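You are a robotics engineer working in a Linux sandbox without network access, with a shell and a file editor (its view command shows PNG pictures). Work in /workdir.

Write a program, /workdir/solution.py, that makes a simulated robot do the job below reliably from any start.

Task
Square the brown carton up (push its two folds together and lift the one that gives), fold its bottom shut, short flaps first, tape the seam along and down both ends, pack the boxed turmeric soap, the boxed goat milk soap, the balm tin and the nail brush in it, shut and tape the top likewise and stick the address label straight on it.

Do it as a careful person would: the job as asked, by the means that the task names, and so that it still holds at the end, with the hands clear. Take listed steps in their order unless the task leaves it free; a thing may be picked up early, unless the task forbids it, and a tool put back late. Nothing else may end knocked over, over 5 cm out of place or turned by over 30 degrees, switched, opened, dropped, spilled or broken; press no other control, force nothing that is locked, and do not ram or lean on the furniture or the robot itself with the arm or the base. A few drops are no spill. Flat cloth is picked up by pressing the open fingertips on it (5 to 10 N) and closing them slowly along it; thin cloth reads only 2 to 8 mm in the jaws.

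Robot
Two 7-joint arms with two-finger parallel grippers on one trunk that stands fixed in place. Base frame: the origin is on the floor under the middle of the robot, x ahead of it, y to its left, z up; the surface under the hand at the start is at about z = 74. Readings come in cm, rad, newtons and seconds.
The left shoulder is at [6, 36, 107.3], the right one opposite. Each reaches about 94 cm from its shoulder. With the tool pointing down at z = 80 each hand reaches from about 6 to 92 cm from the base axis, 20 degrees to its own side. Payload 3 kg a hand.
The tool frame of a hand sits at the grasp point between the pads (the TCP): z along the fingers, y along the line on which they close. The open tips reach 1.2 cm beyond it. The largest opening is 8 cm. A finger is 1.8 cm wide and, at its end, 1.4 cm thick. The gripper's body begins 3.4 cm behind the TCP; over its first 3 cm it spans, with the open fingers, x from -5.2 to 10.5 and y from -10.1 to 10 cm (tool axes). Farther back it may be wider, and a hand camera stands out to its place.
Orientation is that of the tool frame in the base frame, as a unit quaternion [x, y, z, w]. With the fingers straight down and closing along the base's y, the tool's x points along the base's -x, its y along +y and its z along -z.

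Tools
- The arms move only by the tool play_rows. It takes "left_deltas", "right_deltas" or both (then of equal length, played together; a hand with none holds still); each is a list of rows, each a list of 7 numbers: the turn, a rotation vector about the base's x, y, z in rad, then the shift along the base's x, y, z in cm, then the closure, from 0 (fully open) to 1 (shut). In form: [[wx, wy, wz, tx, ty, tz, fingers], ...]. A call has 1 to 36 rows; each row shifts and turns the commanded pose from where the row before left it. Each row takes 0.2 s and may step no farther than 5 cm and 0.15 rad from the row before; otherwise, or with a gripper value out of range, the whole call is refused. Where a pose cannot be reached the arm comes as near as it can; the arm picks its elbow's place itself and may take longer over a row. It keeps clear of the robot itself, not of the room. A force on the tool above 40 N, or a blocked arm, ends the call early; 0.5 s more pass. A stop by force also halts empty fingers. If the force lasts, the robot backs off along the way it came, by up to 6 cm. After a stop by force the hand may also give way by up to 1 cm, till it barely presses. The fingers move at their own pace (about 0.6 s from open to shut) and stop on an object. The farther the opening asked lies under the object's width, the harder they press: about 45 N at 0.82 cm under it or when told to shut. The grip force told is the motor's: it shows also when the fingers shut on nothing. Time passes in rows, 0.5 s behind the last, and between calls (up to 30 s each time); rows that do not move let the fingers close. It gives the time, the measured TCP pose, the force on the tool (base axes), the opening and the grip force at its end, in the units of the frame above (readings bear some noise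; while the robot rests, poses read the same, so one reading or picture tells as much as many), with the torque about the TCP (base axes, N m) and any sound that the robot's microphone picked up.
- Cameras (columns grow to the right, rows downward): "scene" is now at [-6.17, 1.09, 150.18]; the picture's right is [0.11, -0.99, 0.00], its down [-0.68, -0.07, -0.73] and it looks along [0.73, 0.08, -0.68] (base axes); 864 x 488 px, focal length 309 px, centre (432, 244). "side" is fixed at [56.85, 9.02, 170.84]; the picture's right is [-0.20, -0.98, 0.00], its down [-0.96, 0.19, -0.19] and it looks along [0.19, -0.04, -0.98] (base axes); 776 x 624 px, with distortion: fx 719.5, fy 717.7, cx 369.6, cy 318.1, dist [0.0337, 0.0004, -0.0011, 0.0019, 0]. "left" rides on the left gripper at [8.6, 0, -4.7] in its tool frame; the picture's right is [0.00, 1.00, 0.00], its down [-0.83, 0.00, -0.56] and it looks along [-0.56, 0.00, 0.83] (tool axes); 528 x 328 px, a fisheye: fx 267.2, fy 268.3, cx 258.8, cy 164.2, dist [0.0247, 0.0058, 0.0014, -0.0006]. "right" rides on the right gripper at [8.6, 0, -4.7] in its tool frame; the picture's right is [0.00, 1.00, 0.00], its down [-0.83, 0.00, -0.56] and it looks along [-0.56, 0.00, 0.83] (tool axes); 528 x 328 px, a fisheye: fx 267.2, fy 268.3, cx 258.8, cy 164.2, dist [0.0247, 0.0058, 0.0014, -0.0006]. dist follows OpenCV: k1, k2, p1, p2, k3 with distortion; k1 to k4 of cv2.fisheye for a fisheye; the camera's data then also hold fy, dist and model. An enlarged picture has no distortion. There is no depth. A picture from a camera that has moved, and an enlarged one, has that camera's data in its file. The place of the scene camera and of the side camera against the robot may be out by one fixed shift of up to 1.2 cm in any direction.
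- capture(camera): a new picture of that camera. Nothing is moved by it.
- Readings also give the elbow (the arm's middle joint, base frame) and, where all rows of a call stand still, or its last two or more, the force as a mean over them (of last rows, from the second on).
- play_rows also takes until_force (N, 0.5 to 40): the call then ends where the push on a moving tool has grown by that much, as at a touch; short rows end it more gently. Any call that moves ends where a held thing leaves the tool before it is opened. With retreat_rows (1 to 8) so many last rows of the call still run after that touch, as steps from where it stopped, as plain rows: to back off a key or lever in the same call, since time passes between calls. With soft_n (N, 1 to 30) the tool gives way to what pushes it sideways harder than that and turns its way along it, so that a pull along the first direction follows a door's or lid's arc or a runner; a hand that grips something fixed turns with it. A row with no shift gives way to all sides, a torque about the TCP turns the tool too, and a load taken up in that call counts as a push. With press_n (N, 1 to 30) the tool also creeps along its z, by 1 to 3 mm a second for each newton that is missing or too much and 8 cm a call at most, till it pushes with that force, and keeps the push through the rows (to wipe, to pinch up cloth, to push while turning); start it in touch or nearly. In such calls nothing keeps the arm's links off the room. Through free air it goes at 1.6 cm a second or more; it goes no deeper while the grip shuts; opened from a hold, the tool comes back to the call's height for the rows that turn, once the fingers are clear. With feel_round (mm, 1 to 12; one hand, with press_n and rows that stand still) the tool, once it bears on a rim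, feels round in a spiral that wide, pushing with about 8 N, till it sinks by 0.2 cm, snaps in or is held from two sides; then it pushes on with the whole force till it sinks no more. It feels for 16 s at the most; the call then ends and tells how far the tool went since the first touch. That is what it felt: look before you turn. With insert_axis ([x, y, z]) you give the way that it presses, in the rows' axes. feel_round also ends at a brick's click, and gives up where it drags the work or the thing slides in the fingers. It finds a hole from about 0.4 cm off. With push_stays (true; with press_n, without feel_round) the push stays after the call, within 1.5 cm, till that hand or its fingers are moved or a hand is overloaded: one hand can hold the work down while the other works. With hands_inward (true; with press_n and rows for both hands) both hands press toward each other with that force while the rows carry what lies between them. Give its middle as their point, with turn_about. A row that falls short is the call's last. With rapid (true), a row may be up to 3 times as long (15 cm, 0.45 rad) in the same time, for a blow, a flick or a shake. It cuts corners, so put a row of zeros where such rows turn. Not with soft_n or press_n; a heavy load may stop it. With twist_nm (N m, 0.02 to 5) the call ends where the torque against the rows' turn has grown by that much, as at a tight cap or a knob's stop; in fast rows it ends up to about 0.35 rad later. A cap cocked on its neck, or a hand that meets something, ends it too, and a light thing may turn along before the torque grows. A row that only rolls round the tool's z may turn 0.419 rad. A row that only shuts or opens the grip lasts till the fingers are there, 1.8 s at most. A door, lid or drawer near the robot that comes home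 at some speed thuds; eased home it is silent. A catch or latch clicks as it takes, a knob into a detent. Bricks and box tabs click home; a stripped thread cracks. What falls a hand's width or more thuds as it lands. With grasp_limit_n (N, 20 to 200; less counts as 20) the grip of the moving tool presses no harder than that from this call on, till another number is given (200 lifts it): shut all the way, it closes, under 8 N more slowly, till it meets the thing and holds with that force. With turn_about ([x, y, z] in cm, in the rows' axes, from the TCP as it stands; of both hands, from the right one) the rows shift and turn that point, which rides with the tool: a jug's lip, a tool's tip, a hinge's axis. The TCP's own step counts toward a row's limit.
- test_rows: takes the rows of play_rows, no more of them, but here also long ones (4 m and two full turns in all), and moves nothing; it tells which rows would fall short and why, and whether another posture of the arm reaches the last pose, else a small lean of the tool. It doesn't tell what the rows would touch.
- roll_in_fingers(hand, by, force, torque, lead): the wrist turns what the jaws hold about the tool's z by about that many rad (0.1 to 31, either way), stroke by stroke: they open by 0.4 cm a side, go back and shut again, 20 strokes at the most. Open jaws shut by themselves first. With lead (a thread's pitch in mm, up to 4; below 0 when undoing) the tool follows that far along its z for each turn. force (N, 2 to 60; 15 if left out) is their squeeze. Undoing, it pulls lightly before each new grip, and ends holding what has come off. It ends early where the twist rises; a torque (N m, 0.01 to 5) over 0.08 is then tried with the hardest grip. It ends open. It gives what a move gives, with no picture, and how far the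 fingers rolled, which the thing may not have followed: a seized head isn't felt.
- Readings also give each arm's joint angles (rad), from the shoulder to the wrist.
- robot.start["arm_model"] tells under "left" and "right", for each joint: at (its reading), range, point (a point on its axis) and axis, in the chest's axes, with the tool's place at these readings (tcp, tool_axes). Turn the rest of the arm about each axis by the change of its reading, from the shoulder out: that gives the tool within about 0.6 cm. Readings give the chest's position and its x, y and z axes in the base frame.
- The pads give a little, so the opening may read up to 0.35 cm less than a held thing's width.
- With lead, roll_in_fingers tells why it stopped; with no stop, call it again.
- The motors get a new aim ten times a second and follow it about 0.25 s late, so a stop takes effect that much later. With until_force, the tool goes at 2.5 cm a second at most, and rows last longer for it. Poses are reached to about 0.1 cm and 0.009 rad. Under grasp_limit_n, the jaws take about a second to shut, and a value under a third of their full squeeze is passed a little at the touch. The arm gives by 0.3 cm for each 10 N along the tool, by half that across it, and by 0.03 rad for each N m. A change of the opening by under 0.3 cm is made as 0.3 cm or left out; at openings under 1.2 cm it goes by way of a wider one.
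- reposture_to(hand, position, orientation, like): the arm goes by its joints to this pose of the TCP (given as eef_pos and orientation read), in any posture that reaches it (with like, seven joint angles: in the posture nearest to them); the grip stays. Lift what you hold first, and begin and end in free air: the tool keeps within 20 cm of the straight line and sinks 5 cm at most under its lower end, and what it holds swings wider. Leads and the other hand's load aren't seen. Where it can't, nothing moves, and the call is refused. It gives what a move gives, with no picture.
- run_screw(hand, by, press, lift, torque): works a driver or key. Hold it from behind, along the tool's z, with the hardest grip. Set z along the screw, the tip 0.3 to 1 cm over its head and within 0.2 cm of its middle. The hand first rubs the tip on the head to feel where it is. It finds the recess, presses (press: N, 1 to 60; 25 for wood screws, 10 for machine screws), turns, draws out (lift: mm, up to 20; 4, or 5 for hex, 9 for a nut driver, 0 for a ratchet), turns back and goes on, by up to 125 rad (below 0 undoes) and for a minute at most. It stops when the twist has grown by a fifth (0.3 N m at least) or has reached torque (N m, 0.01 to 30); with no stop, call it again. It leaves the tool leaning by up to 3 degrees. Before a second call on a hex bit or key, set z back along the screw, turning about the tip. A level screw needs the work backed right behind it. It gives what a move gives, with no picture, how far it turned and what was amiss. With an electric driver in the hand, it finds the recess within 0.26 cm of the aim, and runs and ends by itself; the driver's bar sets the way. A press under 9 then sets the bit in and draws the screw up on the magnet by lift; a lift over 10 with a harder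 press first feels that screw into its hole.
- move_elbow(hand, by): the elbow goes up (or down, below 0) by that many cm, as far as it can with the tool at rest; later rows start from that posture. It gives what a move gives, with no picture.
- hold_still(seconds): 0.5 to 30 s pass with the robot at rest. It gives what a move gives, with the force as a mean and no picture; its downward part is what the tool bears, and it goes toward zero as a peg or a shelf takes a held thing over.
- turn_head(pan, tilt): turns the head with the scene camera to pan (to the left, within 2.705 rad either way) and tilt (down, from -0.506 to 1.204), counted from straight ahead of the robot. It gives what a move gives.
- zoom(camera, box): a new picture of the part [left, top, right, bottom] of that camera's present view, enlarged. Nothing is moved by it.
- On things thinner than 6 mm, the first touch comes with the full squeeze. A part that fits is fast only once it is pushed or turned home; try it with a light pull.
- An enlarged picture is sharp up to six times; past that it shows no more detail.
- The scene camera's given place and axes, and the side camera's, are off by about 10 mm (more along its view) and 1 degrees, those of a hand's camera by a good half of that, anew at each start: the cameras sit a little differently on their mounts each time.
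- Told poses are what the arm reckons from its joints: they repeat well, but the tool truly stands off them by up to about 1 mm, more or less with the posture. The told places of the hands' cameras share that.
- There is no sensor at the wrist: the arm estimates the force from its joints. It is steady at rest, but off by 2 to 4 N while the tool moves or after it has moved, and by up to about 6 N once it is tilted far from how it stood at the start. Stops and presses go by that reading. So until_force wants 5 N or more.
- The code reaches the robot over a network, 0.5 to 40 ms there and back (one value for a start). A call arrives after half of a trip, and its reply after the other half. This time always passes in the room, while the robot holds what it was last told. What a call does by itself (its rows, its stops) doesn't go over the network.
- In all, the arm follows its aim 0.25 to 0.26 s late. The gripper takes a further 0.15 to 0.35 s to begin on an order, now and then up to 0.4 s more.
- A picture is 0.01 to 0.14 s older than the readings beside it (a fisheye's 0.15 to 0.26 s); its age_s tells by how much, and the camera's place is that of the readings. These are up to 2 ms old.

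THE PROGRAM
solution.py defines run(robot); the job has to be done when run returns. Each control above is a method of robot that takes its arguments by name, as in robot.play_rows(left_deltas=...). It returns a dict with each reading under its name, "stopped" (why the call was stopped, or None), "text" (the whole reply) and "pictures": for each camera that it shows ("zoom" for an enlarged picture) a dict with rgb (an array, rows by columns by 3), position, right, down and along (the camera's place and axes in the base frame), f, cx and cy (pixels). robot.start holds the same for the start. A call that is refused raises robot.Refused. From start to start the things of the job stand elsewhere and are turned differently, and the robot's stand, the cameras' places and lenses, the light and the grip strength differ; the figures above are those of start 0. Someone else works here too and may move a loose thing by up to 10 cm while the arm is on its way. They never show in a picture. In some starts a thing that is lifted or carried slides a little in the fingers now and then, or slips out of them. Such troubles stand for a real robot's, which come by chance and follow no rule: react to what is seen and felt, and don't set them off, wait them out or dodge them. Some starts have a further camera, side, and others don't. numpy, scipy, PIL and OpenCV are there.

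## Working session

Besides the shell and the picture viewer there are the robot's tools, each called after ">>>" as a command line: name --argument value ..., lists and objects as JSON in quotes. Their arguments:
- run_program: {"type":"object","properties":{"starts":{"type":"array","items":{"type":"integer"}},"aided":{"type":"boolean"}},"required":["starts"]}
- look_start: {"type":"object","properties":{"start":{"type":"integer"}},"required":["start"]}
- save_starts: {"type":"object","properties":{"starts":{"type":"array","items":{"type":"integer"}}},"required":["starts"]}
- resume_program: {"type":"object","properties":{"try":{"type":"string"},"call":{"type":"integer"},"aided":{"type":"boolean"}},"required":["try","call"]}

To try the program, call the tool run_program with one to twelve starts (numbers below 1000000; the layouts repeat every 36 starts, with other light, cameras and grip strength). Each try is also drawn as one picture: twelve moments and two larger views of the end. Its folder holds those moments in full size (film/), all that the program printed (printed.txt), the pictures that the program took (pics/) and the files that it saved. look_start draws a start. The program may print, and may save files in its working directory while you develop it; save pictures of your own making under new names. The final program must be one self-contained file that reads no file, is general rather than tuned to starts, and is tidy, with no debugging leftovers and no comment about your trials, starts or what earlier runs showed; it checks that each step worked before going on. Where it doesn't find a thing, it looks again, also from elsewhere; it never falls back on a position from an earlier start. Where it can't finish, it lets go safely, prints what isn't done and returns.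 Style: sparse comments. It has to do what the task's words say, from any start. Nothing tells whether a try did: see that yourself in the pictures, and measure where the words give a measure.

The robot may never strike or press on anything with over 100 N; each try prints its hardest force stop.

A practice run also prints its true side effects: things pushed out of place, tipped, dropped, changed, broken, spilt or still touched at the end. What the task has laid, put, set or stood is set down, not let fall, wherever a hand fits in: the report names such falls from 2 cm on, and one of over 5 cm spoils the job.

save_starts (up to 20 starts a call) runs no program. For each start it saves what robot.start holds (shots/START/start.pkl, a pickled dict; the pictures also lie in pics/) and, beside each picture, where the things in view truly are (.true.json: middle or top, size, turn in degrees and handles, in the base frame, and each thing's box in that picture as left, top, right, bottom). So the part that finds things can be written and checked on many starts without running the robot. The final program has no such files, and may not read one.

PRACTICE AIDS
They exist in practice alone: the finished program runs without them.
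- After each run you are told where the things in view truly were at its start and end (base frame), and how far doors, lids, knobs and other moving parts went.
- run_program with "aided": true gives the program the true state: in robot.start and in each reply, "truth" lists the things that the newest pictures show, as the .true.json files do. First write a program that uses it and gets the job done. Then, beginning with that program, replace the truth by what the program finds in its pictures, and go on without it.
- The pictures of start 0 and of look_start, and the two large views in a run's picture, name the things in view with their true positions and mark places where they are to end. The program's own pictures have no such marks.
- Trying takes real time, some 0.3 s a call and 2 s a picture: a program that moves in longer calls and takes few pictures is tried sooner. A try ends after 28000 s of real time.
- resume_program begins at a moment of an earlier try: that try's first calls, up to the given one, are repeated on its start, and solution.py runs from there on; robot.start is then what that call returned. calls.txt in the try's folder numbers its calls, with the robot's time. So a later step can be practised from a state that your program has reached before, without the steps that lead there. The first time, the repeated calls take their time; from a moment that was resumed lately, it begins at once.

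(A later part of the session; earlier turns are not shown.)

```bash
cd /workdir && sed -n 420,830p solution.py
```

```text
    def raise_elbow(self, h='left', by=15):
        """Keeps the left elbow off the wall beside the table, and the right wrist off its limits."""
        self.reply = self.robot.move_elbow(hand=h, by=float(by))

    def grip(self, h, closure, **options):
        return self.go(**{h: (None, None, closure)}, **options)

    def release(self, h, closure):
        self.go(**{h: [(None, None, closure)] * 5})

    def holds(self, h, width):
        return abs(self.opening(h) - width) < 0.45

    def wait(self, seconds):
        self.reply = self.robot.hold_still(seconds=seconds)

    def look(self, *hands):
        """Pictures from these hands. Both hands are free then, so their commanded poses are rid of drift."""
        self.wait(0.5)
        self.resync()
        views = []
        for h in hands:
            shot = self.robot.capture(camera=h)['pictures'][h]
            if h not in self.eyes:
                self.eyes[h] = Eye(shot)
            views.append(View(self.eyes[h], shot, self.opening(h)))
        return views




# ---------------------------------------------------------------- the things

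LONG, SHORT, TALL, FLAP, CARD = 22.0, 15.0, 9.6, 7.6, 0.35
BOTTOM_UP, UPRIGHT = TABLE + TALL / 2 + FLAP, TABLE + TALL / 2 + 0.2
MATS = {'left': (24, 19), 'right': (33, 19)}
LABEL, FEEDER, HANDLE = (11.4, 7.6), 81.5, 2.2
ROLL = vec(18.85, 2.7, 0)
GUN_RESTS = ((12.9, 77, 0, 0), (12.9, 77.3, 19, 90), (12.9, 82, 0, 90), (8.6, 76.3, 0, 180))
FINE = (8, 5, 3, 3)


def carton_solids(middle, a, b, c, angle, *ends):
    """Walls round the axis c, the long ones along a. Each end gives its flaps' inward angles (+a, -a, +b, -b)."""
    d = b * sin(angle) - a * cos(angle)
    n = a * sin(angle) + b * cos(angle)
    walls = [(s * LONG / 2 * a, SHORT * d, s * n, TALL / 2 - CARD) for s in (1, -1)]
    walls += [(s * SHORT / 2 * d, LONG * a, s * b, TALL / 2) for s in (1, -1)]
    solids = []
    for i, (centre, along, out, hinge) in enumerate(walls):
        solids.append(block(middle + centre - along / 2 - hinge * c, along, CARD * out, 2 * hinge * c))
        for s, flaps in zip((1, -1), ends):
            reach, face = s * c * cos(flaps[i]) - out * sin(flaps[i]), out * cos(flaps[i]) + s * c * sin(flaps[i])
            root = middle + centre - 0.49 * along + s * hinge * c + CARD / 2 * (out - face)
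            solids.append(block(root, 0.98 * along, FLAP * reach, CARD * face))
    return solids


def lying_solids(x):
    """From the middle of the lowest wall, the heading of the sleeve's axis and the opening angle."""
    c, a = heading(x[2]), heading(x[2] + 90)
    middle = at_height(x, TABLE + CARD) + SHORT / 2 * (Z * sin(x[3]) - a * cos(x[3]))
    return carton_solids(middle, a, Z, c, x[3], [0] * 4, [0] * 4)


def standing_solids(x, height):
    """From the middle, the heading of the long walls, the corner angle and the upper flaps' angles."""
    lower = [0 if height == BOTTOM_UP else 90] * 4
    return carton_solids(at_height(x, height), heading(x[2]), heading(x[2] + 90), Z, x[3], x[4:8], lower)


def gun_solids(x):
    """The red parts, from the grip point on the handle."""
    p, a, b = at_height(x, 0), heading(x[2]), heading(x[2] + 90)
    return [slab([*(p - 5.3 * a)[:2], x[2]], 12.9, 2.16, 76.2, 78.8), disc(p + 7.1 * a + 2.7 * b, 3.8, 80, 80.06)]


def in_hand(corners, slip, p, R):
    """A solid between the fingers, slid along the tool's x and z and turned about its y."""
    return [p + (corners @ rot(Y, slip[2]).T + vec(slip[0], 0, slip[1])) @ R.T]


def sideways(R, lean=40):
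    """The right hand leant over, so that the gun's heavy head turns it less in the fingers."""
    return R @ rot(X, -lean)


def allowing_for(slip, p, R):
    """The pose that puts a thing which has slid in the fingers where this pose would have put it."""
    R = R @ rot(Y, -slip[2])
    return p - R @ vec(slip[0], 0, slip[1]), R


Good = collections.namedtuple('Good', 'tone length width height depth shape solids')
GOODS = {
    'turmeric soap': Good('yellow', 8, 5.6, 2.6, 0.6, rectangle(8, 5.6), lambda x: [slab(x, 8, 5.6, x[3], x[3] + 2.6)]),
    'goat milk soap': Good('white', 8, 5.6, 2.6, 0.6, rectangle(8, 5.6), lambda x: [slab(x, 8, 5.6, x[3], x[3] + 2.6)]),
    'balm tin': Good('white', 5.3, 5.3, 2.6, 0.2, circle(2.3), lambda x: [disc(at_height(x, 0), 2.33, x[3] + 2.6, x[3] + 2.62)]),
    'nail brush': Good('cream', 9, 3.6, 2.9, 0.6, rectangle(9, 3.4),
                       lambda x: [slab(x, 9.1, 3.5, x[3], x[3] + 1.3), slab(x, 8.4, 3.1, x[3] + 1.3, x[3] + 2.9)]),
}


def best_fit(model, guesses, spread, views, tone, reaches=(20, 12, 7, 4, 3)):
    """The first guess that leads to a good fit, or else the best of them."""
    best = None, -1
    for guess in guesses:
        best = max(best, fit(model, guess, spread, views, tone, reaches), key=lambda result: result[1])
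        if best[1] > 0.8:
            break
    return best


def locate_lying(views, middle, angles):
    """The carton on its side, opened by about one of these angles."""
    def guesses():
        for angle in angles:
            yield [*middle, angle]
        for angle in angles:
            over = SHORT * cos(angle)
            pose, _ = spot(views, 'brown', rectangle(24.4, LONG + over), [TABLE + 0.6 + 0.7 * SHORT * sin(angle)],
                           middle, 20, range(-60, 61, 4), 1.2)
            yield [*(pose[:2] + over / 2 * heading(pose[2] + 90)[:2]), pose[2], angle]
    return best_fit(lying_solids, guesses(), (2, 2, 6, 12), views, 'brown')


def locate_standing(views, guesses, height):
    def best(guesses):
        return max((fit(lambda x: standing_solids(x, height), guess, (2, 2, 6, 2, 20, 20, 20, 20), views, 'brown')
                    for guess in guesses), key=lambda result: result[1])

    x, share = best(guesses)
    if share > 0.8:
        return x, share
    pose, _ = spot(views, 'brown', rectangle(LONG + 1, SHORT + 1), [TABLE + 0.5, height + 4], x, 14, gap=1.2)
    others = [x + change * vec(0, 0, 0, 0, 1, 1, 1, 1) for change in (-20, 20)]
    others += [np.r_[place, guess[3:]] for place in (x[:3], pose) for guess in guesses]
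    return max((x, share), best(others), key=lambda result: result[1])


def locate_gun(views, middle, radius):
    core, _ = spot(views, 'red', circle(3.8), [80], middle, radius, [0])
    guesses = [[*(core - 7.1 * heading(a) - 2.7 * heading(a + 90))[:2], a] for a in range(-90, 91, 5)]
    bars = np.array([at_height(x, 78.8) + np.linspace(-10.7, 0.3, 12)[:, None] * heading(x[2]) for x in guesses])
    filled = np.nansum([view.sample(view.tone('red'), view.project(bars)) for view in views], (0, 2))
    return fit(gun_solids, guesses[np.argmax(filled)], (1, 1, 6), views, 'red', (12, 7, 4, 3))


def on_gun(x, points):
    """Places on a fallen gun; x holds the place of its handle's end, its heading, that end's height, its slope and twist."""
    return at_height(x, x[3]) + points @ (rot(Z, x[2]) @ rot(Y, -x[4]) @ rot(X, x[5])).T


def filled(views, tone, points):
    values = np.array([view.sample(view.tone(tone), view.project(points[None])) for view in views])
    return np.nansum(values) / (np.isfinite(values).sum() + 1)


def locate_fallen_gun(views, middle):
    """It may lie flat, stand on edge with its nose in the air, or lie upside down with part of its handle hidden."""
    results = []
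    for view, (length, height, slope, twist) in itertools.product(views, GUN_RESTS):
        handle = block(vec(0, -1.05, -1.55), length * X, 2.1 * Y, 3.1 * Z)
        bar, _ = spot([view], 'crimson', rectangle(length - 1.5, 2.8), [height + 0.5], middle, 32, range(0, 180, 6), 1)
        for yaw in bar[2], bar[2] + 180:
            guess = [*(bar - 0.47 * length * heading(yaw))[:2], yaw, height - 6 * sin(slope), slope, twist]
            x, share = fit(lambda x: [on_gun(x, handle)], guess, (3, 3, 15, 3, 12, 8), views, 'crimson', (30, 20, 12, 7, 4, 3))
            results.append((x, share * ramp(filled(views, 'orange', on_gun(x, disc(ROLL, 5.3, -2, 2))), 0.04, 0.16)))
    return max(results, key=lambda result: result[1])


def locate_held_gun(views, p, R):
    handle = block(vec(-1.15, -1.08, -1.3), 12.9 * X, 2.16 * Y, 2.6 * Z)
    return best_fit(lambda x: in_hand(handle, x, p, R), ([0, 0, 0], [-1, 0, 0], [0, 0, 15]), (1, 1, 10), views, 'red')


def locate_good(name, views, middle, radius):
    """Place and heading of one of the goods, and the height that it stands on."""
    good = GOODS[name]
    heights = [MAT + good.height] + [MAT + 0.5] * (good.tone == 'cream')
    pose, share = spot(views, good.tone, good.shape, heights, middle, radius, range(0, 180, 6))
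    x, matched = fit(good.solids, [*pose, MAT], (0.6, 0.6, 6, 0.3), views, good.tone, FINE)
    return x, min(share, matched + 0.3)


def locate_label(views, middle, radius, height=FEEDER):
    pose, share = spot(views, 'white', rectangle(*LABEL), [height], middle, radius, range(-72, 73, 4))
    x, matched = fit(lambda x: [slab(x, *LABEL, x[3] - 0.02, x[3])], [*pose, height], (1, 1, 5, 0.1), views, 'white', FINE)
    return x, min(share, matched + 0.3)


def locate_held_label(views, p, R):
    """Its slip in the fingers, and by how much it droops."""
    sheet = block(vec(-LABEL[1] / 2, 0, -0.8), LABEL[1] * X, 0.02 * Y, LABEL[0] * Z)
    guesses = [[0, 0, twist, droop] for twist in (0, 10, -10) for droop in (0, 12, -12)]
    return best_fit(lambda x: in_hand(sheet @ rot(X, x[3]).T, x, p, R), guesses, (0.3, 0.7, 8, 10), views, 'white')


def tape_contrast(views, box, along, down):
    """By how much these places on the carton's middle line are redder, and shinier, than the card on both sides."""
    points = np.array([[[box.top(a, across, -d) for across in band] for band in ((-1, 0, 1), (3.6, 4.4, 5.2), (-3.6, -4.4, -5.2))]
                       for a, d in np.broadcast(along, down)])
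    contrast = np.zeros((2, len(points)))
    for view in views:
        r, b, light = view.channels
        for i, image in enumerate((r - b, light)):
            bands = view.sample(image, view.project(points.reshape(-1, 3, 3))).mean(1).reshape(-1, 3)
            contrast[i] = np.fmax(contrast[i], bands[:, 0] - np.fmax(bands[:, 1], bands[:, 2]))
    return contrast


def taped(*places):
    return np.mean(tape_contrast(*places).max(0) > 0.12) > 0.85


def table_edge(views):
    """The front edge's x: the line in the table's plane where all views see a step in brightness."""
    xs = np.arange(44, 62, 0.2)
    places = np.stack(np.broadcast_arrays(xs[:, None], np.arange(-40, 40.0), TABLE), -1)
    steps = []
    for view in views:
        pixels = view.project(places)
        light = view.sample(view.channels[2], pixels)
        plain = view.sample(view.tone('green') + view.tone('brown'), pixels) < 0.3
        steps.append(np.where(plain[3:] & plain[:-3], np.minimum(np.abs(light[3:] - light[:-3]), 0.3), np.nan))
    return xs[np.argmax(np.nansum(steps, (0, 2)) / (np.isfinite(steps).sum((0, 2)) + 20))] + 0.3


class Carton:
    """The standing carton: u points along it, away from the robot, and v to the left."""

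    def __init__(self, x, height):
        self.x, self.height = np.array(x, float), height
        self.middle, self.u, self.v = at_height(x, height), heading(x[2]), heading(x[2] + 90)
        self.short_flaps, self.long_flaps = self.x[4:6], self.x[6:8]

    def top(self, along=0, across=0, up=0):
        return self.middle + along * self.u + across * self.v + (TALL / 2 + 0.2 + up) * Z


def hand_points(p, R, closure):
    out = 4 * (1 - closure) + 1.4
    points = [(x, s * y, z) for s in (1, -1) for x in (-0.9, 0.9) for y, z in ((out, TIP), (out + 1, -2))]
    points += [(x, y, z) for x in (-3.1, 3.1) for y in np.linspace(-10.2, 10.2, 11) for z in (-3.7, -10)]
    points += [(x, y, -4.5) for x in (-5.2, 8, 10.5) for y in (-2.2, 0, 2.2)]
    return p + np.array(points) @ R.T


def clearance(points, obstacles):
    """Least gap between points and upright blocks (pose, length, width, top)."""
    gaps = []
    for x, length, width, top in obstacles:
        local = (points - at_height(x, top)) @ rot(Z, x[2])
        gaps.append(np.max([np.abs(local[:, 0]) - length / 2, np.abs(local[:, 1]) - width / 2, local[:, 2]], 0).min())
    return min(gaps)


# ---------------------------------------------------------------- the job

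SEEN = 0.6
ASIDE = 3.75
YAW, ROLLING_YAW = -18, -8
PARKED = {h: (vec(54, 36 * SIDE[h], 104), tilted(-X), 0) for h in HANDS}
PACKING = (('turmeric soap', -2.5, 74.7, 25), ('goat milk soap', -2.5, 77.3, 22), ('balm tin', 4.5, 74.9, 15), ('nail brush', -2.2, 79.8, 15))
SHOULDER = vec(6, -36, 107.3)
LEVEL_POSTURE = [0.78, 0.6, 0.06, 2.48, -2.31, 1.66, 0.4]


class Job:
    def __init__(self, robot):
        self.arms = Arms(robot)
        self.mats, self.goods, self.taken, self.lost, self.packed = {}, {}, {}, {}, set()
        self.strip_laid = False
        self.edge = self.place = self.lying = self.box = self.feeder = self.label = self.slip = self.views = None

    def attempt(self, step):
        """Does a step; after a mishap it lets go, looks at the carton again and takes the step up anew."""
        for tries in range(5):
            try:
                if tries and self.box:
                    self.find_box()
                elif tries and self.lying is not None and self.lying[3] > 12:
                    self.view_end(self.lying[3], 90, 55, 25)
                if tries % 2 and 'right' in self.lost:
                    self.recover_gun()
                if self.box and not self.label:
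                    self.centre_box()
                return step()
            except (Failed, self.arms.robot.Refused) as error:
                trouble = error
                self.let_go()
        raise Failed(trouble)

    def let_go(self):
        """Frees both hands, raises them and puts back what they have taken."""
        arms = self.arms
        arms.resync()
        top = self.box.top()[2] if self.box else TABLE + 10
        for h in sorted(HANDS, key=lambda h: h not in self.taken):
            with contextlib.suppress(Failed):
                p, R, closure = arms.pose[h]
                if h not in self.taken:
                    arms.release(h, closure if self.label == 'held' else min(closure, 0.6))
                    arms.go_towards(**{h: (p - 5 * R[:, 2],)}, speed=1)
                arms.rise(top + (24 if h in self.taken else 17), h)
        for h in list(self.taken):
            with contextlib.suppress(Failed):
                self.put_back(h)

    # ---- looking

    def search(self, what, stations, locate):
        """Looks from one station after the other till the thing is made out."""
        for station in stations:
            self.arms.go_towards(**station)
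            self.views = self.arms.look(*station)
            found, share = locate(self.views)
            if share > SEEN:
                return found
        raise Failed(f'the {what} cannot be seen')

    def search_with(self, h, what, middle, yaw, locate):
        stations = [{h: viewing(middle + shift * X, heading(SIDE[h] * (yaw + turn)), tilt, distance)}
                    for shift, turn, tilt, distance in ((0, 0, 22, 27), (-3, -35, 10, 36), (3, 20, 15, 38))]
        return self.search(what, stations, lambda views: locate(views, middle, 20))

    def find_lying(self, *angles):
        middle = at_height(self.lying, TABLE + 1) - 6 * Y + 8 * sin(angles[0]) * (Y + Z)
        stations = [{h: viewing(middle + 8 * SIDE[h] * Y, heading(yaw * SIDE[h]), 10, distance)[:2] + (1,) for h in HANDS}
                    for yaw, distance in ((110, 34), (85, 38), (135, 38))]
        self.lying = self.search('carton', stations, lambda views: locate_lying(views, self.lying[:3], angles))
        return self.lying

    def find_box(self, expected=(None,) * 4):
        """Renews the standing carton's place. Each flap stands at its expected angle or still as it did."""
        box = self.box
        hands = ('right',) if self.label == 'held' else [h for h in HANDS if h not in self.taken]
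        options = [[old] if new is None else [new, old] for new, old in zip(expected, box.x[4:])]
        guesses = [np.r_[box.x[:4], flaps] for flaps in itertools.product(*options)]
        middle = at_height(box.middle, max(box.height, UPRIGHT + 3))
        stations = [{h: viewing(middle, rot(Z, turn * SIDE[h]) @ box.v * SIDE[h], 0, distance)[:2] + (1,) for h in hands}
                    for turn, distance in ((0, 31), (20, 36), (-20, 36))]
        self.box = Carton(self.search('carton', stations, lambda views: locate_standing(views, guesses, box.height)), box.height)
        if np.linalg.norm(self.box.middle - box.middle) > 3:
            raise Failed('the carton does not stay in its place')
        return self.box

    def view_end(self, *angles):
        middle = at_height(self.lying, TABLE + 7)
        stations = [{'left': viewing(middle, heading(yaw), tilt, distance)[:2] + (1,)}
                    for yaw, tilt, distance in ((100, 0, 36), (125, 0, 38), (70, 5, 38))]
        angles += (angles[0] - 15, angles[0] + 12)
        self.lying = self.search('carton', stations, lambda views: locate_lying(views, self.lying[:3], angles))

    def survey(self):
        """Measures how each hand camera sits, from views of the mat on its side, and finds the table's edge."""
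        arms, views = self.arms, {h: [] for h in HANDS}
        for h, size in MATS.items():
            def locate(seen):
                views[h] += seen
                return spot(seen, 'green', rectangle(*size), [MAT], vec(70, 32 * SIDE[h]), 18, gap=1.2)
            stations = [{h: (vec(x, y * SIDE[h], z), tilted(-X, 10), 0)} for x, y, z in ((56, 30, 106), (62, 24, 110), (52, 38, 110))]
            self.mats[h] = self.search('mat', stations, locate)
        for yaw, tilt, distance, forward, outward in ((265, 5, 33, 0, 0), (180, 25, 26, 0, -13), (95, 5, 33, 0, -2),
                                                      (95, 20, 25, -11, 0), (30, 25, 30, 0, 0), (150, 20, 24, 0, 0)):
            arms.go_towards(**{h: viewing(at_height(self.mats[h], MAT) + vec(forward, outward * SIDE[h], 0),
                                          heading(yaw * SIDE[h]), tilt, distance) for h in HANDS}, speed=4)
            for h, view in zip(HANDS, arms.look(*HANDS)):
                views[h].append(view)
        for h, size in MATS.items():
            self.mats[h], share = fit(lambda x: [slab(x, *size, TABLE, MAT)], self.mats[h], (2, 2, 8), views[h], 'green',
                                      (20, 14, 9, 5, 3, 3), arms.eyes[h])
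            if share < 0.5:
                raise Failed('the views of the mat do not agree')
        self.edge = table_edge(views['left'] + views['right'])
        self.place = vec(self.edge + 12.5, -4.2, 0)
        self.lying = vec(self.edge + 16, (self.mats['left'][1] + self.mats['right'][1]) / 2 + 5, 0, 0)

    # ---- squaring up

    def slide_to_edge(self):
        """Drags the flat carton between the mats, its near flaps beyond the table's edge."""
        arms, mat = self.arms, self.mats['left']
        x, slope = self.edge + 9.1, np.tan(np.radians(wrap(mat[2], 90)))
        goal = vec(x, mat[1] - 12 * np.hypot(1, slope) + (x - mat[0]) * slope - 4 * abs(slope) - 14, 0, 0)

        def tips(pose, up):
            a, p = heading(pose[2] + 90), at_height(pose, TABLE + up)
            return {'left': (p + 5 * a + 2 * Z, tilted(a), 1), 'right': (p - 15 * a + 2.45 * Z, tilted(-a), 1)}

        for _ in range(5):
            pose = self.find_lying(2)
            if (np.abs(pose - goal)[:3] < (0.8, 0.8, 3)).all() or pose[3] > 12:
                return
            arms.go(**tips(pose, 8))
            seen, share = fit(lying_solids, pose, (2, 2, 6, 1), arms.look(*HANDS), 'brown')
            if share > 0.5 and np.linalg.norm(seen[:2] - pose[:2]) < 1.5:
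                arms.go(**tips(pose, 0.7), speed=1.5)
                arms.go(**tips(pose, -0.9), speed=0.4)
                arms.go(**tips(goal, -0.9), speed=0.7, turn=0.04)
                self.lying = goal
            arms.rise(TABLE + 8)
        raise Failed('the flat carton does not slide to the edge')

    def open_folds(self):
        """Pushes the two folds together and lifts the right one, which gives."""
        arms = self.arms
        for squeeze in (1.3, 1.5, 1.7, 1.7):
            self.slide_to_edge()
            middle, c, a = at_height(self.lying, TABLE), heading(self.lying[2]), heading(self.lying[2] + 90)
```

```bash
cd /workdir && sed -n 830,1200p solution.py
```

```text
            def left(push, up=0):
                R = rot(c, -8) @ tilted(a)
                return middle + (11 - push) * a + (0.28 + up) * Z - R @ vec(-0.9, 0, TIP), R, 0.4

            def right(push, up=0, lean=8):
                R = rot(c, lean) @ tilted(-a)
                return middle - (26 - push) * a + (0.82 + up) * Z - R @ vec(-0.9, 0, TIP), R, 0.4

            def arc(angle, push=0):
                return right(SHORT * (1 - cos(angle)) + push, SHORT * sin(angle) - 0.12)

            if self.lying[3] < 12:
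                arms.go([left(-0.9, 3), left(-0.9, 0.5), left(-0.9)], [right(-1, up, -8) for up in (3, 0.3, -0.2)], speed=2)
                arms.go(left(-0.6), right(-0.6), speed=1)
                arms.go([left(0.4), left(0.5), left(squeeze)], [right(0.4), right(0.5, 1.5), right(squeeze, 1.5)], speed=0.3)
                arms.go(left(squeeze - 1), arc(8, 0.45), speed=0.5)
                arms.go(right=[arc(angle, (52 - angle) / 100) for angle in range(12, 53, 4)], speed=1.1)
                arms.wait(6)
                arms.go(right=[arc(angle) for angle in range(48, 19, -4)] + [arc(18, -2)], speed=1.1)
                arms.go(left(-0.7, 2), right(-2.3, 8), speed=1.5)
                arms.rise(TABLE + 18)
            if self.find_lying(22, 35, 10, 2)[3] > 12:
                return
        raise Failed('the carton does not open')

    def square(self):
        """Bends the walls past the right angle, by a near flap, till they rest square."""
        arms, peak = self.arms, 135
        arms.reposture('right', vec(self.edge - 7, self.lying[1] - 16, TABLE + 20), frame(X, heading(-90) * cos(60) + Z * sin(60)), LEVEL_POSTURE)
        for _ in range(6):
            middle, c, a = at_height(self.lying, TABLE), heading(self.lying[2]), heading(self.lying[2] + 90)
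            angle = self.lying[3]
            if abs(angle - 90) < 1.8:
                return

            def pinch(angle, back=0, aside=0, closure=1):
                wall, out = Z * sin(angle) - a * cos(angle), a * sin(angle) + Z * cos(angle)
                p = middle + (aside - LONG / 2) * a + CARD * Z + 4 * wall - CARD / 2 * out - (11.2 + back) * c
                return p, frame(c, wall), closure

            p, R, _ = pinch(angle, 5)
            arms.go(PARKED['left'], [(at_height(p, max(p[2], TABLE + 10)), R, 0.65), (p,)])
            arms.go(right=pinch(angle, closure=0.65), speed=1)
            arms.grip('right', 1)
            held = arms.opening('right') > 0.08
            if held:
                if angle > 70:
                    peak = min(peak + 1.4 * (90 - angle), 150) if angle < 90 else 90 - 40 - 1.4 * (angle - 90)
                arms.go(right=[pinch(x) for x in np.linspace(angle, peak, int(abs(peak - angle) / 6) + 2)], turn=0.12)
                arms.wait(12)
                arms.go(right=[pinch(x) for x in np.linspace(peak, 90, 8)] + [pinch(90, 0, -3 * (angle < 70))], speed=1, turn=0.1)
                self.lying = self.lying - np.r_[3 * (angle < 70) * a[:2], 0, 0]
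            p, R, _ = arms.pose['right']
            arms.release('right', 0.6)
            arms.go(right=(p - 5 * c,))
            self.view_end(90 if held else angle)
        raise Failed('the carton does not stay square')

    def stand_up(self):
        """Takes the uppermost near flap and sets the sleeve on its far end."""
        if self.box:
            return
        arms = self.arms
        goal = at_height(self.place, BOTTOM_UP - 0.1)
        for _ in range(3):
            middle, c, a = at_height(self.lying, TABLE), heading(self.lying[2]), heading(self.lying[2] + 90)
            shear = -SHORT * cos(self.lying[3]) * a
            p, R, centre = middle + shear - 11 * c + 15.5 * Z, frame(c, -a), middle + shear / 2 + 7.85 * Z
            arms.go(PARKED['left'], (p - 4.5 * c, R, 0.5))
            arms.go(right=(p,), speed=1.2)
            arms.grip('right', 1)

            def carry(place, share):
                turned = rot(Z, (YAW - 90 - self.lying[2]) * share ** 2) @ rot(a, 90 * share)
                return place + turned @ (p - centre), turned @ R

            if arms.opening('right') > 0.08:
                arms.go(right=carry(centre + 3 * Z, 0), speed=1)
            if arms.opening('right') > 0.08:
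                break
            arms.release('right', 0.4)
            arms.go(right=(arms.pose['right'][0] - 5 * c,))
            self.view_end(90)
        else:
            raise Failed('the carton cannot be lifted')
        path = [carry(centre + (goal - centre) * s + (3 + 5 * np.sin(np.pi * s)) * Z, s) for s in np.linspace(0, 1, 13)[1:]]
        arms.go(right=path, speed=2, turn=0.14)
        self.box = Carton([*goal[:2], YAW, 180 - self.lying[3], 0, 0, 0, 0], BOTTOM_UP)
        arms.go(right=[carry(goal + up * Z, 1) for up in (1.2, 0.1)], speed=0.7)
        arms.release('right', 0.5)
        arms.rise(BOTTOM_UP + 19)
        self.find_box()

    def centre_box(self):
        """Shifts the carton, if need be, to where both hands reach all round it."""
        arms = self.arms
        for _ in range(3):
            box = self.box
            goal = Carton([*self.place[:2], YAW, *box.x[3:]], box.height)
            if np.linalg.norm(box.middle - goal.middle) < 2.5 and abs(box.x[2] - YAW) < 5:
                return
            along, lift = (0, 0.8) if box.height == BOTTOM_UP else (-4.5, 0)

            def beside(carton, half, up=0, slope=9):
                return clasping(carton.top(along, 0, up - 1.8), carton.x[2], half, 0, slope)

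            arms.raise_elbow()
            arms.go(**beside(box, 18, 16, 40))
            arms.raise_elbow()
            arms.go(**both([beside(box, 15.5, 3), beside(box, 9.2)]), speed=2)
            arms.go(**both([beside(box, 7.55), beside(box, 7.55, lift)]), speed=0.3)
            arms.go(**beside(goal, 7.55, lift), speed=0.7, turn=0.03)
            self.box = goal
            arms.go(**both([beside(goal, 7.55), beside(goal, 9.2)]), speed=0.4)
            arms.go(**both([beside(goal, 15.5, 3), beside(goal, 18, 16, 40)]))
            self.find_box()
        raise Failed('the carton cannot be shifted')

    # ---- flaps

    def over_short_flaps(self, inward, up):
        """Each hand's outer fingertip at a short flap, from its hinge: the left hand's near, the right hand's far."""
        box, poses = self.box, {}
        for h, lean in (('left', 18), ('right', 0)):
            n = SIDE[h] * box.u
            turned = rot(np.cross(Z, n), -lean)
            tip = box.top(0, 0, up - 0.55) + (inward - 11.2) * n
            poses[h] = tip + turned @ (TIP * Z - 4 * n), turned @ tilted(SIDE[h] * box.v), 0
        return poses

    def outside_long_flaps(self, angle, reach, slope=38, gap=1.35):
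        """Both hands' fingertips beside the long flaps when these are folded in by an angle."""
        box, poses = self.box, {}
        for h in HANDS:
            out = SIDE[h] * box.v
            R = frame(-out * cos(slope) - Z * sin(slope), out * sin(slope) - Z * cos(slope))
            tip = box.top(-2, 0, reach * cos(angle) + gap * sin(angle) - 0.2) + (7.67 - reach * sin(angle) + gap * cos(angle)) * out
            poses[h] = tip - 0.3 * R[:, 2], R, 0.4
        return poses

    def circle_round(self, *poses):
        """Takes both hands between the carton's sides and its ends without their meeting."""
        box, arms = self.box, self.arms
        wide = {h: (box.top(-9 * SIDE[h], 13 * SIDE[h], 14), tilted(SIDE[h] * box.v)) for h in HANDS}
        arms.go(**both([wide, *poses]))

    def draw_in(self, side):
        """Tips the far (1) or near (-1) short flap inward, with a fingertip on its edge."""
        arms, box = self.arms, self.box

        def on_edge(angle, reach=7.25):
            return box.top(side * (11.2 - 7.5 * sin(angle)), 0, reach * cos(angle) - 0.55 + TIP), tilted(-box.v), 1

        start = box.short_flaps[int(side < 0)]
        p, R, _ = on_edge(start)
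        arms.go((box.top(-8, 22, 16),), [(at_height(p, box.height + 17), R, 1), on_edge(start, 9)])
        arms.go(right=[on_edge(angle) for angle in (*np.linspace(start, 30, 7), 40, 50, 60, 68)], speed=0.6)
        arms.wait(1)
        arms.rise(box.height + 17)
        self.find_box((38, None)[::side] + (None, None))

    def crease_short_flaps(self):
        """Presses both flaps well past the level, so that they spring back to it."""
        arms, over = self.arms, self.over_short_flaps
        self.circle_round(over(1.6, 10))
        arms.go(**over(1.6, 7.5))
        path = ((1.7, 5.4), (2.7, 4.4), (2.8, 2), (2.6, 0), (2.2, -2), (1.6, -3.8))
        arms.go(**both([over(*point) for point in path]), speed=0.6)
        arms.wait(4)
        arms.go(**both([over(2.2, -1), over(2.2, 10)]), speed=1.5)
        self.circle_round()
        self.box.short_flaps[:] = 85
        self.find_box()

    def fold_short_flaps(self):
        for _ in range(8):
            far, near = self.box.short_flaps
            if min(far, near) > 55:
                return
            if min(far, near) < 22:
                self.draw_in(-1 if near < 22 else 1)
            else:
                self.crease_short_flaps()
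        raise Failed('the short flaps do not fold')

    def fold_long_flaps(self):
        arms, beside = self.arms, self.outside_long_flaps
        for _ in range(3):
            arms.raise_elbow()
            if min(self.box.long_flaps) < -15:
                arms.go(**beside(0, 12, 80, 9.5))
                arms.raise_elbow()
                arms.go(**beside(0, 2.5, 80, 9.5), speed=2)
                arms.go(**both([beside(0, 2.8, 80, 6), beside(0, 4.5, 70, 3.4), beside(0, 5.5, 50, 1.9), beside(0, 5.5)]), speed=0.6)
            else:
                arms.go(**beside(0, 11, gap=10))
                arms.raise_elbow()
                arms.go(**beside(0, 5.5, gap=2.5))
            path = ((15, 5.5), (30, 5.2), (50, 4.5), (70, 4), (80, 3.6), (94, 3.6))
            arms.go(**both([beside(*point) for point in path]), speed=0.5)
            arms.wait(4)
            arms.go(**both([beside(60, 4.5), beside(30, 5, gap=3), beside(20, 7, gap=8)]), speed=1.5)
            if min(self.find_box((None, None, 50, 50)).long_flaps) > 35:
                return
        raise Failed('the long flaps do not fold')

    def spread_flaps(self):
        """Bends the upper flaps outward, to make room for a hand."""
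        arms, box = self.arms, self.box
        self.circle_round(self.over_short_flaps(3, 11))
        arms.go(**self.over_short_flaps(2.6, 6.2), speed=2)
        arms.go(**both([self.over_short_flaps(1.4, 6.2), self.over_short_flaps(-1.6, 5)]), speed=0.6)
        arms.wait(2)
        arms.go(**both([self.over_short_flaps(1.4, 6.2), self.over_short_flaps(2.6, 12)]), speed=1.5)
        self.circle_round()

        def inside(angle, reach, gap):
            poses = self.outside_long_flaps(-angle, reach, 85, -gap)
            return {h: (p + 2 * box.u - 0.2 * R[:, 2], R, 0.6) for h, (p, R, _) in poses.items()}

        for _ in range(3):
            arms.go(**both([inside(0, 12, 2.2), inside(0, 6.3, 2.2)]), speed=2)
            path = [inside(angle, 6, 1.1) for angle in (5, 20, 40, 60)] + [inside(angle, 5.6, 1) for angle in (80, 100)]
            arms.go(**both(path), speed=0.7)
            arms.wait(4)
            arms.go(**both([inside(70, 5.6, 1.5), inside(45, 6, 2), inside(20, 14, 2)]), speed=1.2)
            box = self.find_box((None, None, -55, -55))
            if max(box.long_flaps) < -40:
                return
        raise Failed('the long flaps do not stay open')

    def roll_over(self):
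        """Clasps the carton between both hands and rolls it onto its bottom in two quarter turns."""
        arms, box = self.arms, self.box
        middle, yaw = box.middle, box.x[2]
        arms.raise_elbow()
        arms.go(**clasping(middle + 10 * Z, yaw, 15, 20))
        arms.raise_elbow()
        for begin, pitch, offset, aside in ((0, 48, 0, -1.3), (90, 62, 2.4, 0)):
            middle = middle - offset * heading(yaw)
            corners = np.array([(along, up + offset) for along in (-11.35, 11.35) for up in (5, -12.4)])
            arms.go(**clasping(middle, yaw, 9.2, pitch))
            arms.go(**clasping(middle, yaw, 7.55, pitch), speed=0.3)
            path = []
            for share in np.linspace(0, 1, 10):
                lowest = (corners @ vec(-sin(begin + 90 * share), cos(begin + 90 * share))).min()
                place = at_height(middle + (self.place + aside * Y - middle) * share, TABLE - lowest + 1.5)
                path.append(clasping(place, yaw + (ROLLING_YAW - yaw) * share, 7.55, pitch - 90 * share))
            arms.go(**both(path), speed=1.2, turn=0.1)
            middle, yaw = place - 1.5 * Z, ROLLING_YAW
            if begin:
                self.box = Carton([*middle[:2], yaw, 180 - box.x[3], 0, 0, 0, 0], UPRIGHT)
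            arms.go(**both([clasping(middle, yaw, half, pitch - 90) for half in (7.55, 9.2)]), speed=0.4)
        arms.go(**both([clasping(middle + 5 * Z, yaw, 12, -15), clasping(middle + 20 * Z, yaw, 18, 0, 40)]))

    def turn_over(self):
        if self.box.height == BOTTOM_UP:
            self.roll_over()
        unturned = Carton([*self.find_box().x[:4], 90, 90, 90, 90], BOTTOM_UP)
        redder, _ = tape_contrast(self.views, unturned, np.arange(-10, 11), 0)
        if np.sum(redder > 0.25) > 2:
            self.box = unturned
            raise Failed('the carton does not turn over')

    # ---- picking things up

    def lift(self, h, pose, width, squeeze, way_up):
        """Grips the thing under the hand and raises it a little; lets go again if it doesn't come along."""
        arms, (p, R, closure) = self.arms, pose
        if arms.go(**{h: [(p + 4 * Z, R), (p,)]}, speed=1, until_force=12):
            self.taken[h] = self.lost.get(h, pose)
            arms.grip(h, 1, grasp_limit_n=squeeze)
            if arms.holds(h, width):
                with contextlib.suppress(Slipped):
                    arms.go(**{h: way_up}, speed=0.6, turn=0.06)
                if arms.holds(h, width):
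                    self.lost.pop(h, None)
                    return True
                if arms.opening(h) > 0.5:
                    arms.go(**{h: [*way_up[::-1], (p, R)]}, speed=0.6, until_force=8)
                else:
                    self.lost[h] = self.taken[h]
            arms.release(h, closure)
            del self.taken[h]
        return False

    def put_back(self, h):
        """Sets the taken thing down where it belongs; if it has slipped out, that place is kept in mind."""
        arms, (p, R, closure) = self.arms, self.taken[h]
        if arms.opening(h) > 0.5:
            above = at_height(p, np.clip(arms.pose[h][0][2], p[2] + 10, 99))
            arms.go(**{h: [(above, R if h == 'left' else sideways(R)), (p + 10 * Z,)]}, speed=2.5)
            arms.go(**{h: (p + 2 * Z, R)}, speed=0.8)
            arms.go(**{h: (p + 0.05 * Z,)}, speed=0.5, until_force=10)
        else:
            self.lost[h] = self.taken[h]
        arms.release(h, closure)
        del self.taken[h]
        arms.rise(TABLE + 22, h)

    # ---- taping

    def find_fallen_gun(self):
        """Its pose, and whether its roll is uppermost."""
        for ahead, aside in ((24, -21), (32, -15), (14, -33)):
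            middle, views = vec(self.edge + ahead, self.place[1] + aside, TABLE + 3), []
            for yaw, tilt in ((265, 22), (245, -5)):
                self.arms.go_towards(PARKED['left'], viewing(middle, heading(yaw), tilt, 43))
                views += self.arms.look('right')
            x, share = locate_fallen_gun(views, middle)
            if share > 0.5:
                return x, x[5] < 45 and filled(views, 'crimson', on_gun(x, disc(ROLL, 2.5, 2.5, 2.6))) > 0.7
        raise Failed('the tape gun cannot be seen')

    def way_to(self, headings, tilts, *places):
        """Axes with which the right hand reaches these places clear of the carton, or None."""
        carton = [(self.box.x, 24, 17, self.box.height + 13)]
        for R in (tilted(heading(yaw), tilt) for tilt in tilts for yaw in headings):
            wrists = np.array(places) - 21 * R[:, 2]
            if (0 < attitude('right', R)[3] < 5.1 and np.linalg.norm(wrists - SHOULDER, axis=1).max() < 80.3
                    and clearance(wrists, carton) > 7 - 20 * R[1, 2] and all(clearance(hand_points(p, R, 0), carton) > 1 for p in places)):
                return R

    def shove(self, p, way, **options):
        """Comes down at p with the fingers shut and goes along the way."""
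        arms, R = self.arms, self.way_to(range(-20, -300, -30), (0, 20, 35, 50), p, p + way)
        if R is None:
            raise Failed('the tape gun lies out of reach')
        arms.go(right=[(at_height(p - 3 * X, 104), R, 1), (p + 8 * Z,)])
        arms.go(right=(p,), speed=0.6, until_force=8)
        p = arms.pose['right'][0]
        arms.go(right=[(p,)] * 8 + [(p + way,)], speed=0.6, **options)
        arms.resync()

    def dangle_gun(self, p, R, upper):
        """Lifts the gun by its handle's end and lays it on its mat; the side that swings to upper comes uppermost."""
        arms, nose = self.arms, at_height(self.mats['right'], MAT) + 12 * X
        arms.go(right=[(at_height(p - 3 * X, 100), R, 0), (p + 5 * Z,)])
        if arms.go(right=(p,), speed=0.6, until_force=12):
            arms.grip('right', 1, grasp_limit_n=20)
        if 1.7 < arms.opening('right') < 4.2:
            over, R = nose + 33 * Z - 9 * X, tilted(unit(R[:, 0] * (X + Y)))
            arms.go(right=[(p + 6 * Z,), (at_height(p + 2 * over, 300) / 3,), (over, R)], speed=1.5)
            R = tilted(X * np.sign(R[:, 0] @ upper))
            arms.go(right=[(None, R), (None, rot(Y, -58) @ R)], turn=0.1)
            arms.go(right=(over - 13 * Z,), speed=0.5, until_force=6)
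            length = np.linalg.norm(arms.pose['right'][0] - nose) - 0.3
            for angle in range(24, 91, 6):
                out = Z * cos(angle) - X * sin(angle)
                arms.go(right=(nose + length * out + (angle - 18) / 25 * Z, rot(Y, 0.75 * (angle - 90)) @ R), speed=1)
                length += np.clip(0.025 * (arms.force('right') @ out - 2), -0.2, 0.7)
        arms.release('right', 0)

    def recover_gun(self):
        """Gets a gun that has slipped out back onto its mat, the roll uppermost."""
        for _ in range(8):
            x, roll_up = self.find_fallen_gun()
            end, roll = on_gun(x, np.array([3 * X, ROLL]))
            to_mat, on_edge, way = at_height(self.mats['right'] - roll, 0), 45 < x[5] < 135, heading(x[2] - 90)
            if roll_up and abs(wrap(x[2])) < 45 and np.linalg.norm(to_mat) < 12:
                return
            end[2] = max(end[2] + 0.3, TABLE + 2.3)
            R = self.way_to((x[2] + 180, x[2]), (0, 18), end)
            roomy = np.linalg.norm(to_mat - 9 * way) < 19
            if on_edge and (roomy or R is None):
                way *= 1 if roomy else np.sign(way @ to_mat)
                self.shove(at_height(roll - 6 * way, TABLE + 9), 12 * way)
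            elif R is None:
                way = unit(at_height(self.box.top(-6, -24) - roll, 0))
                self.shove(at_height(roll, TABLE + 5.5), 12 * way, press_n=12, insert_axis=[0, 0, -1])
```

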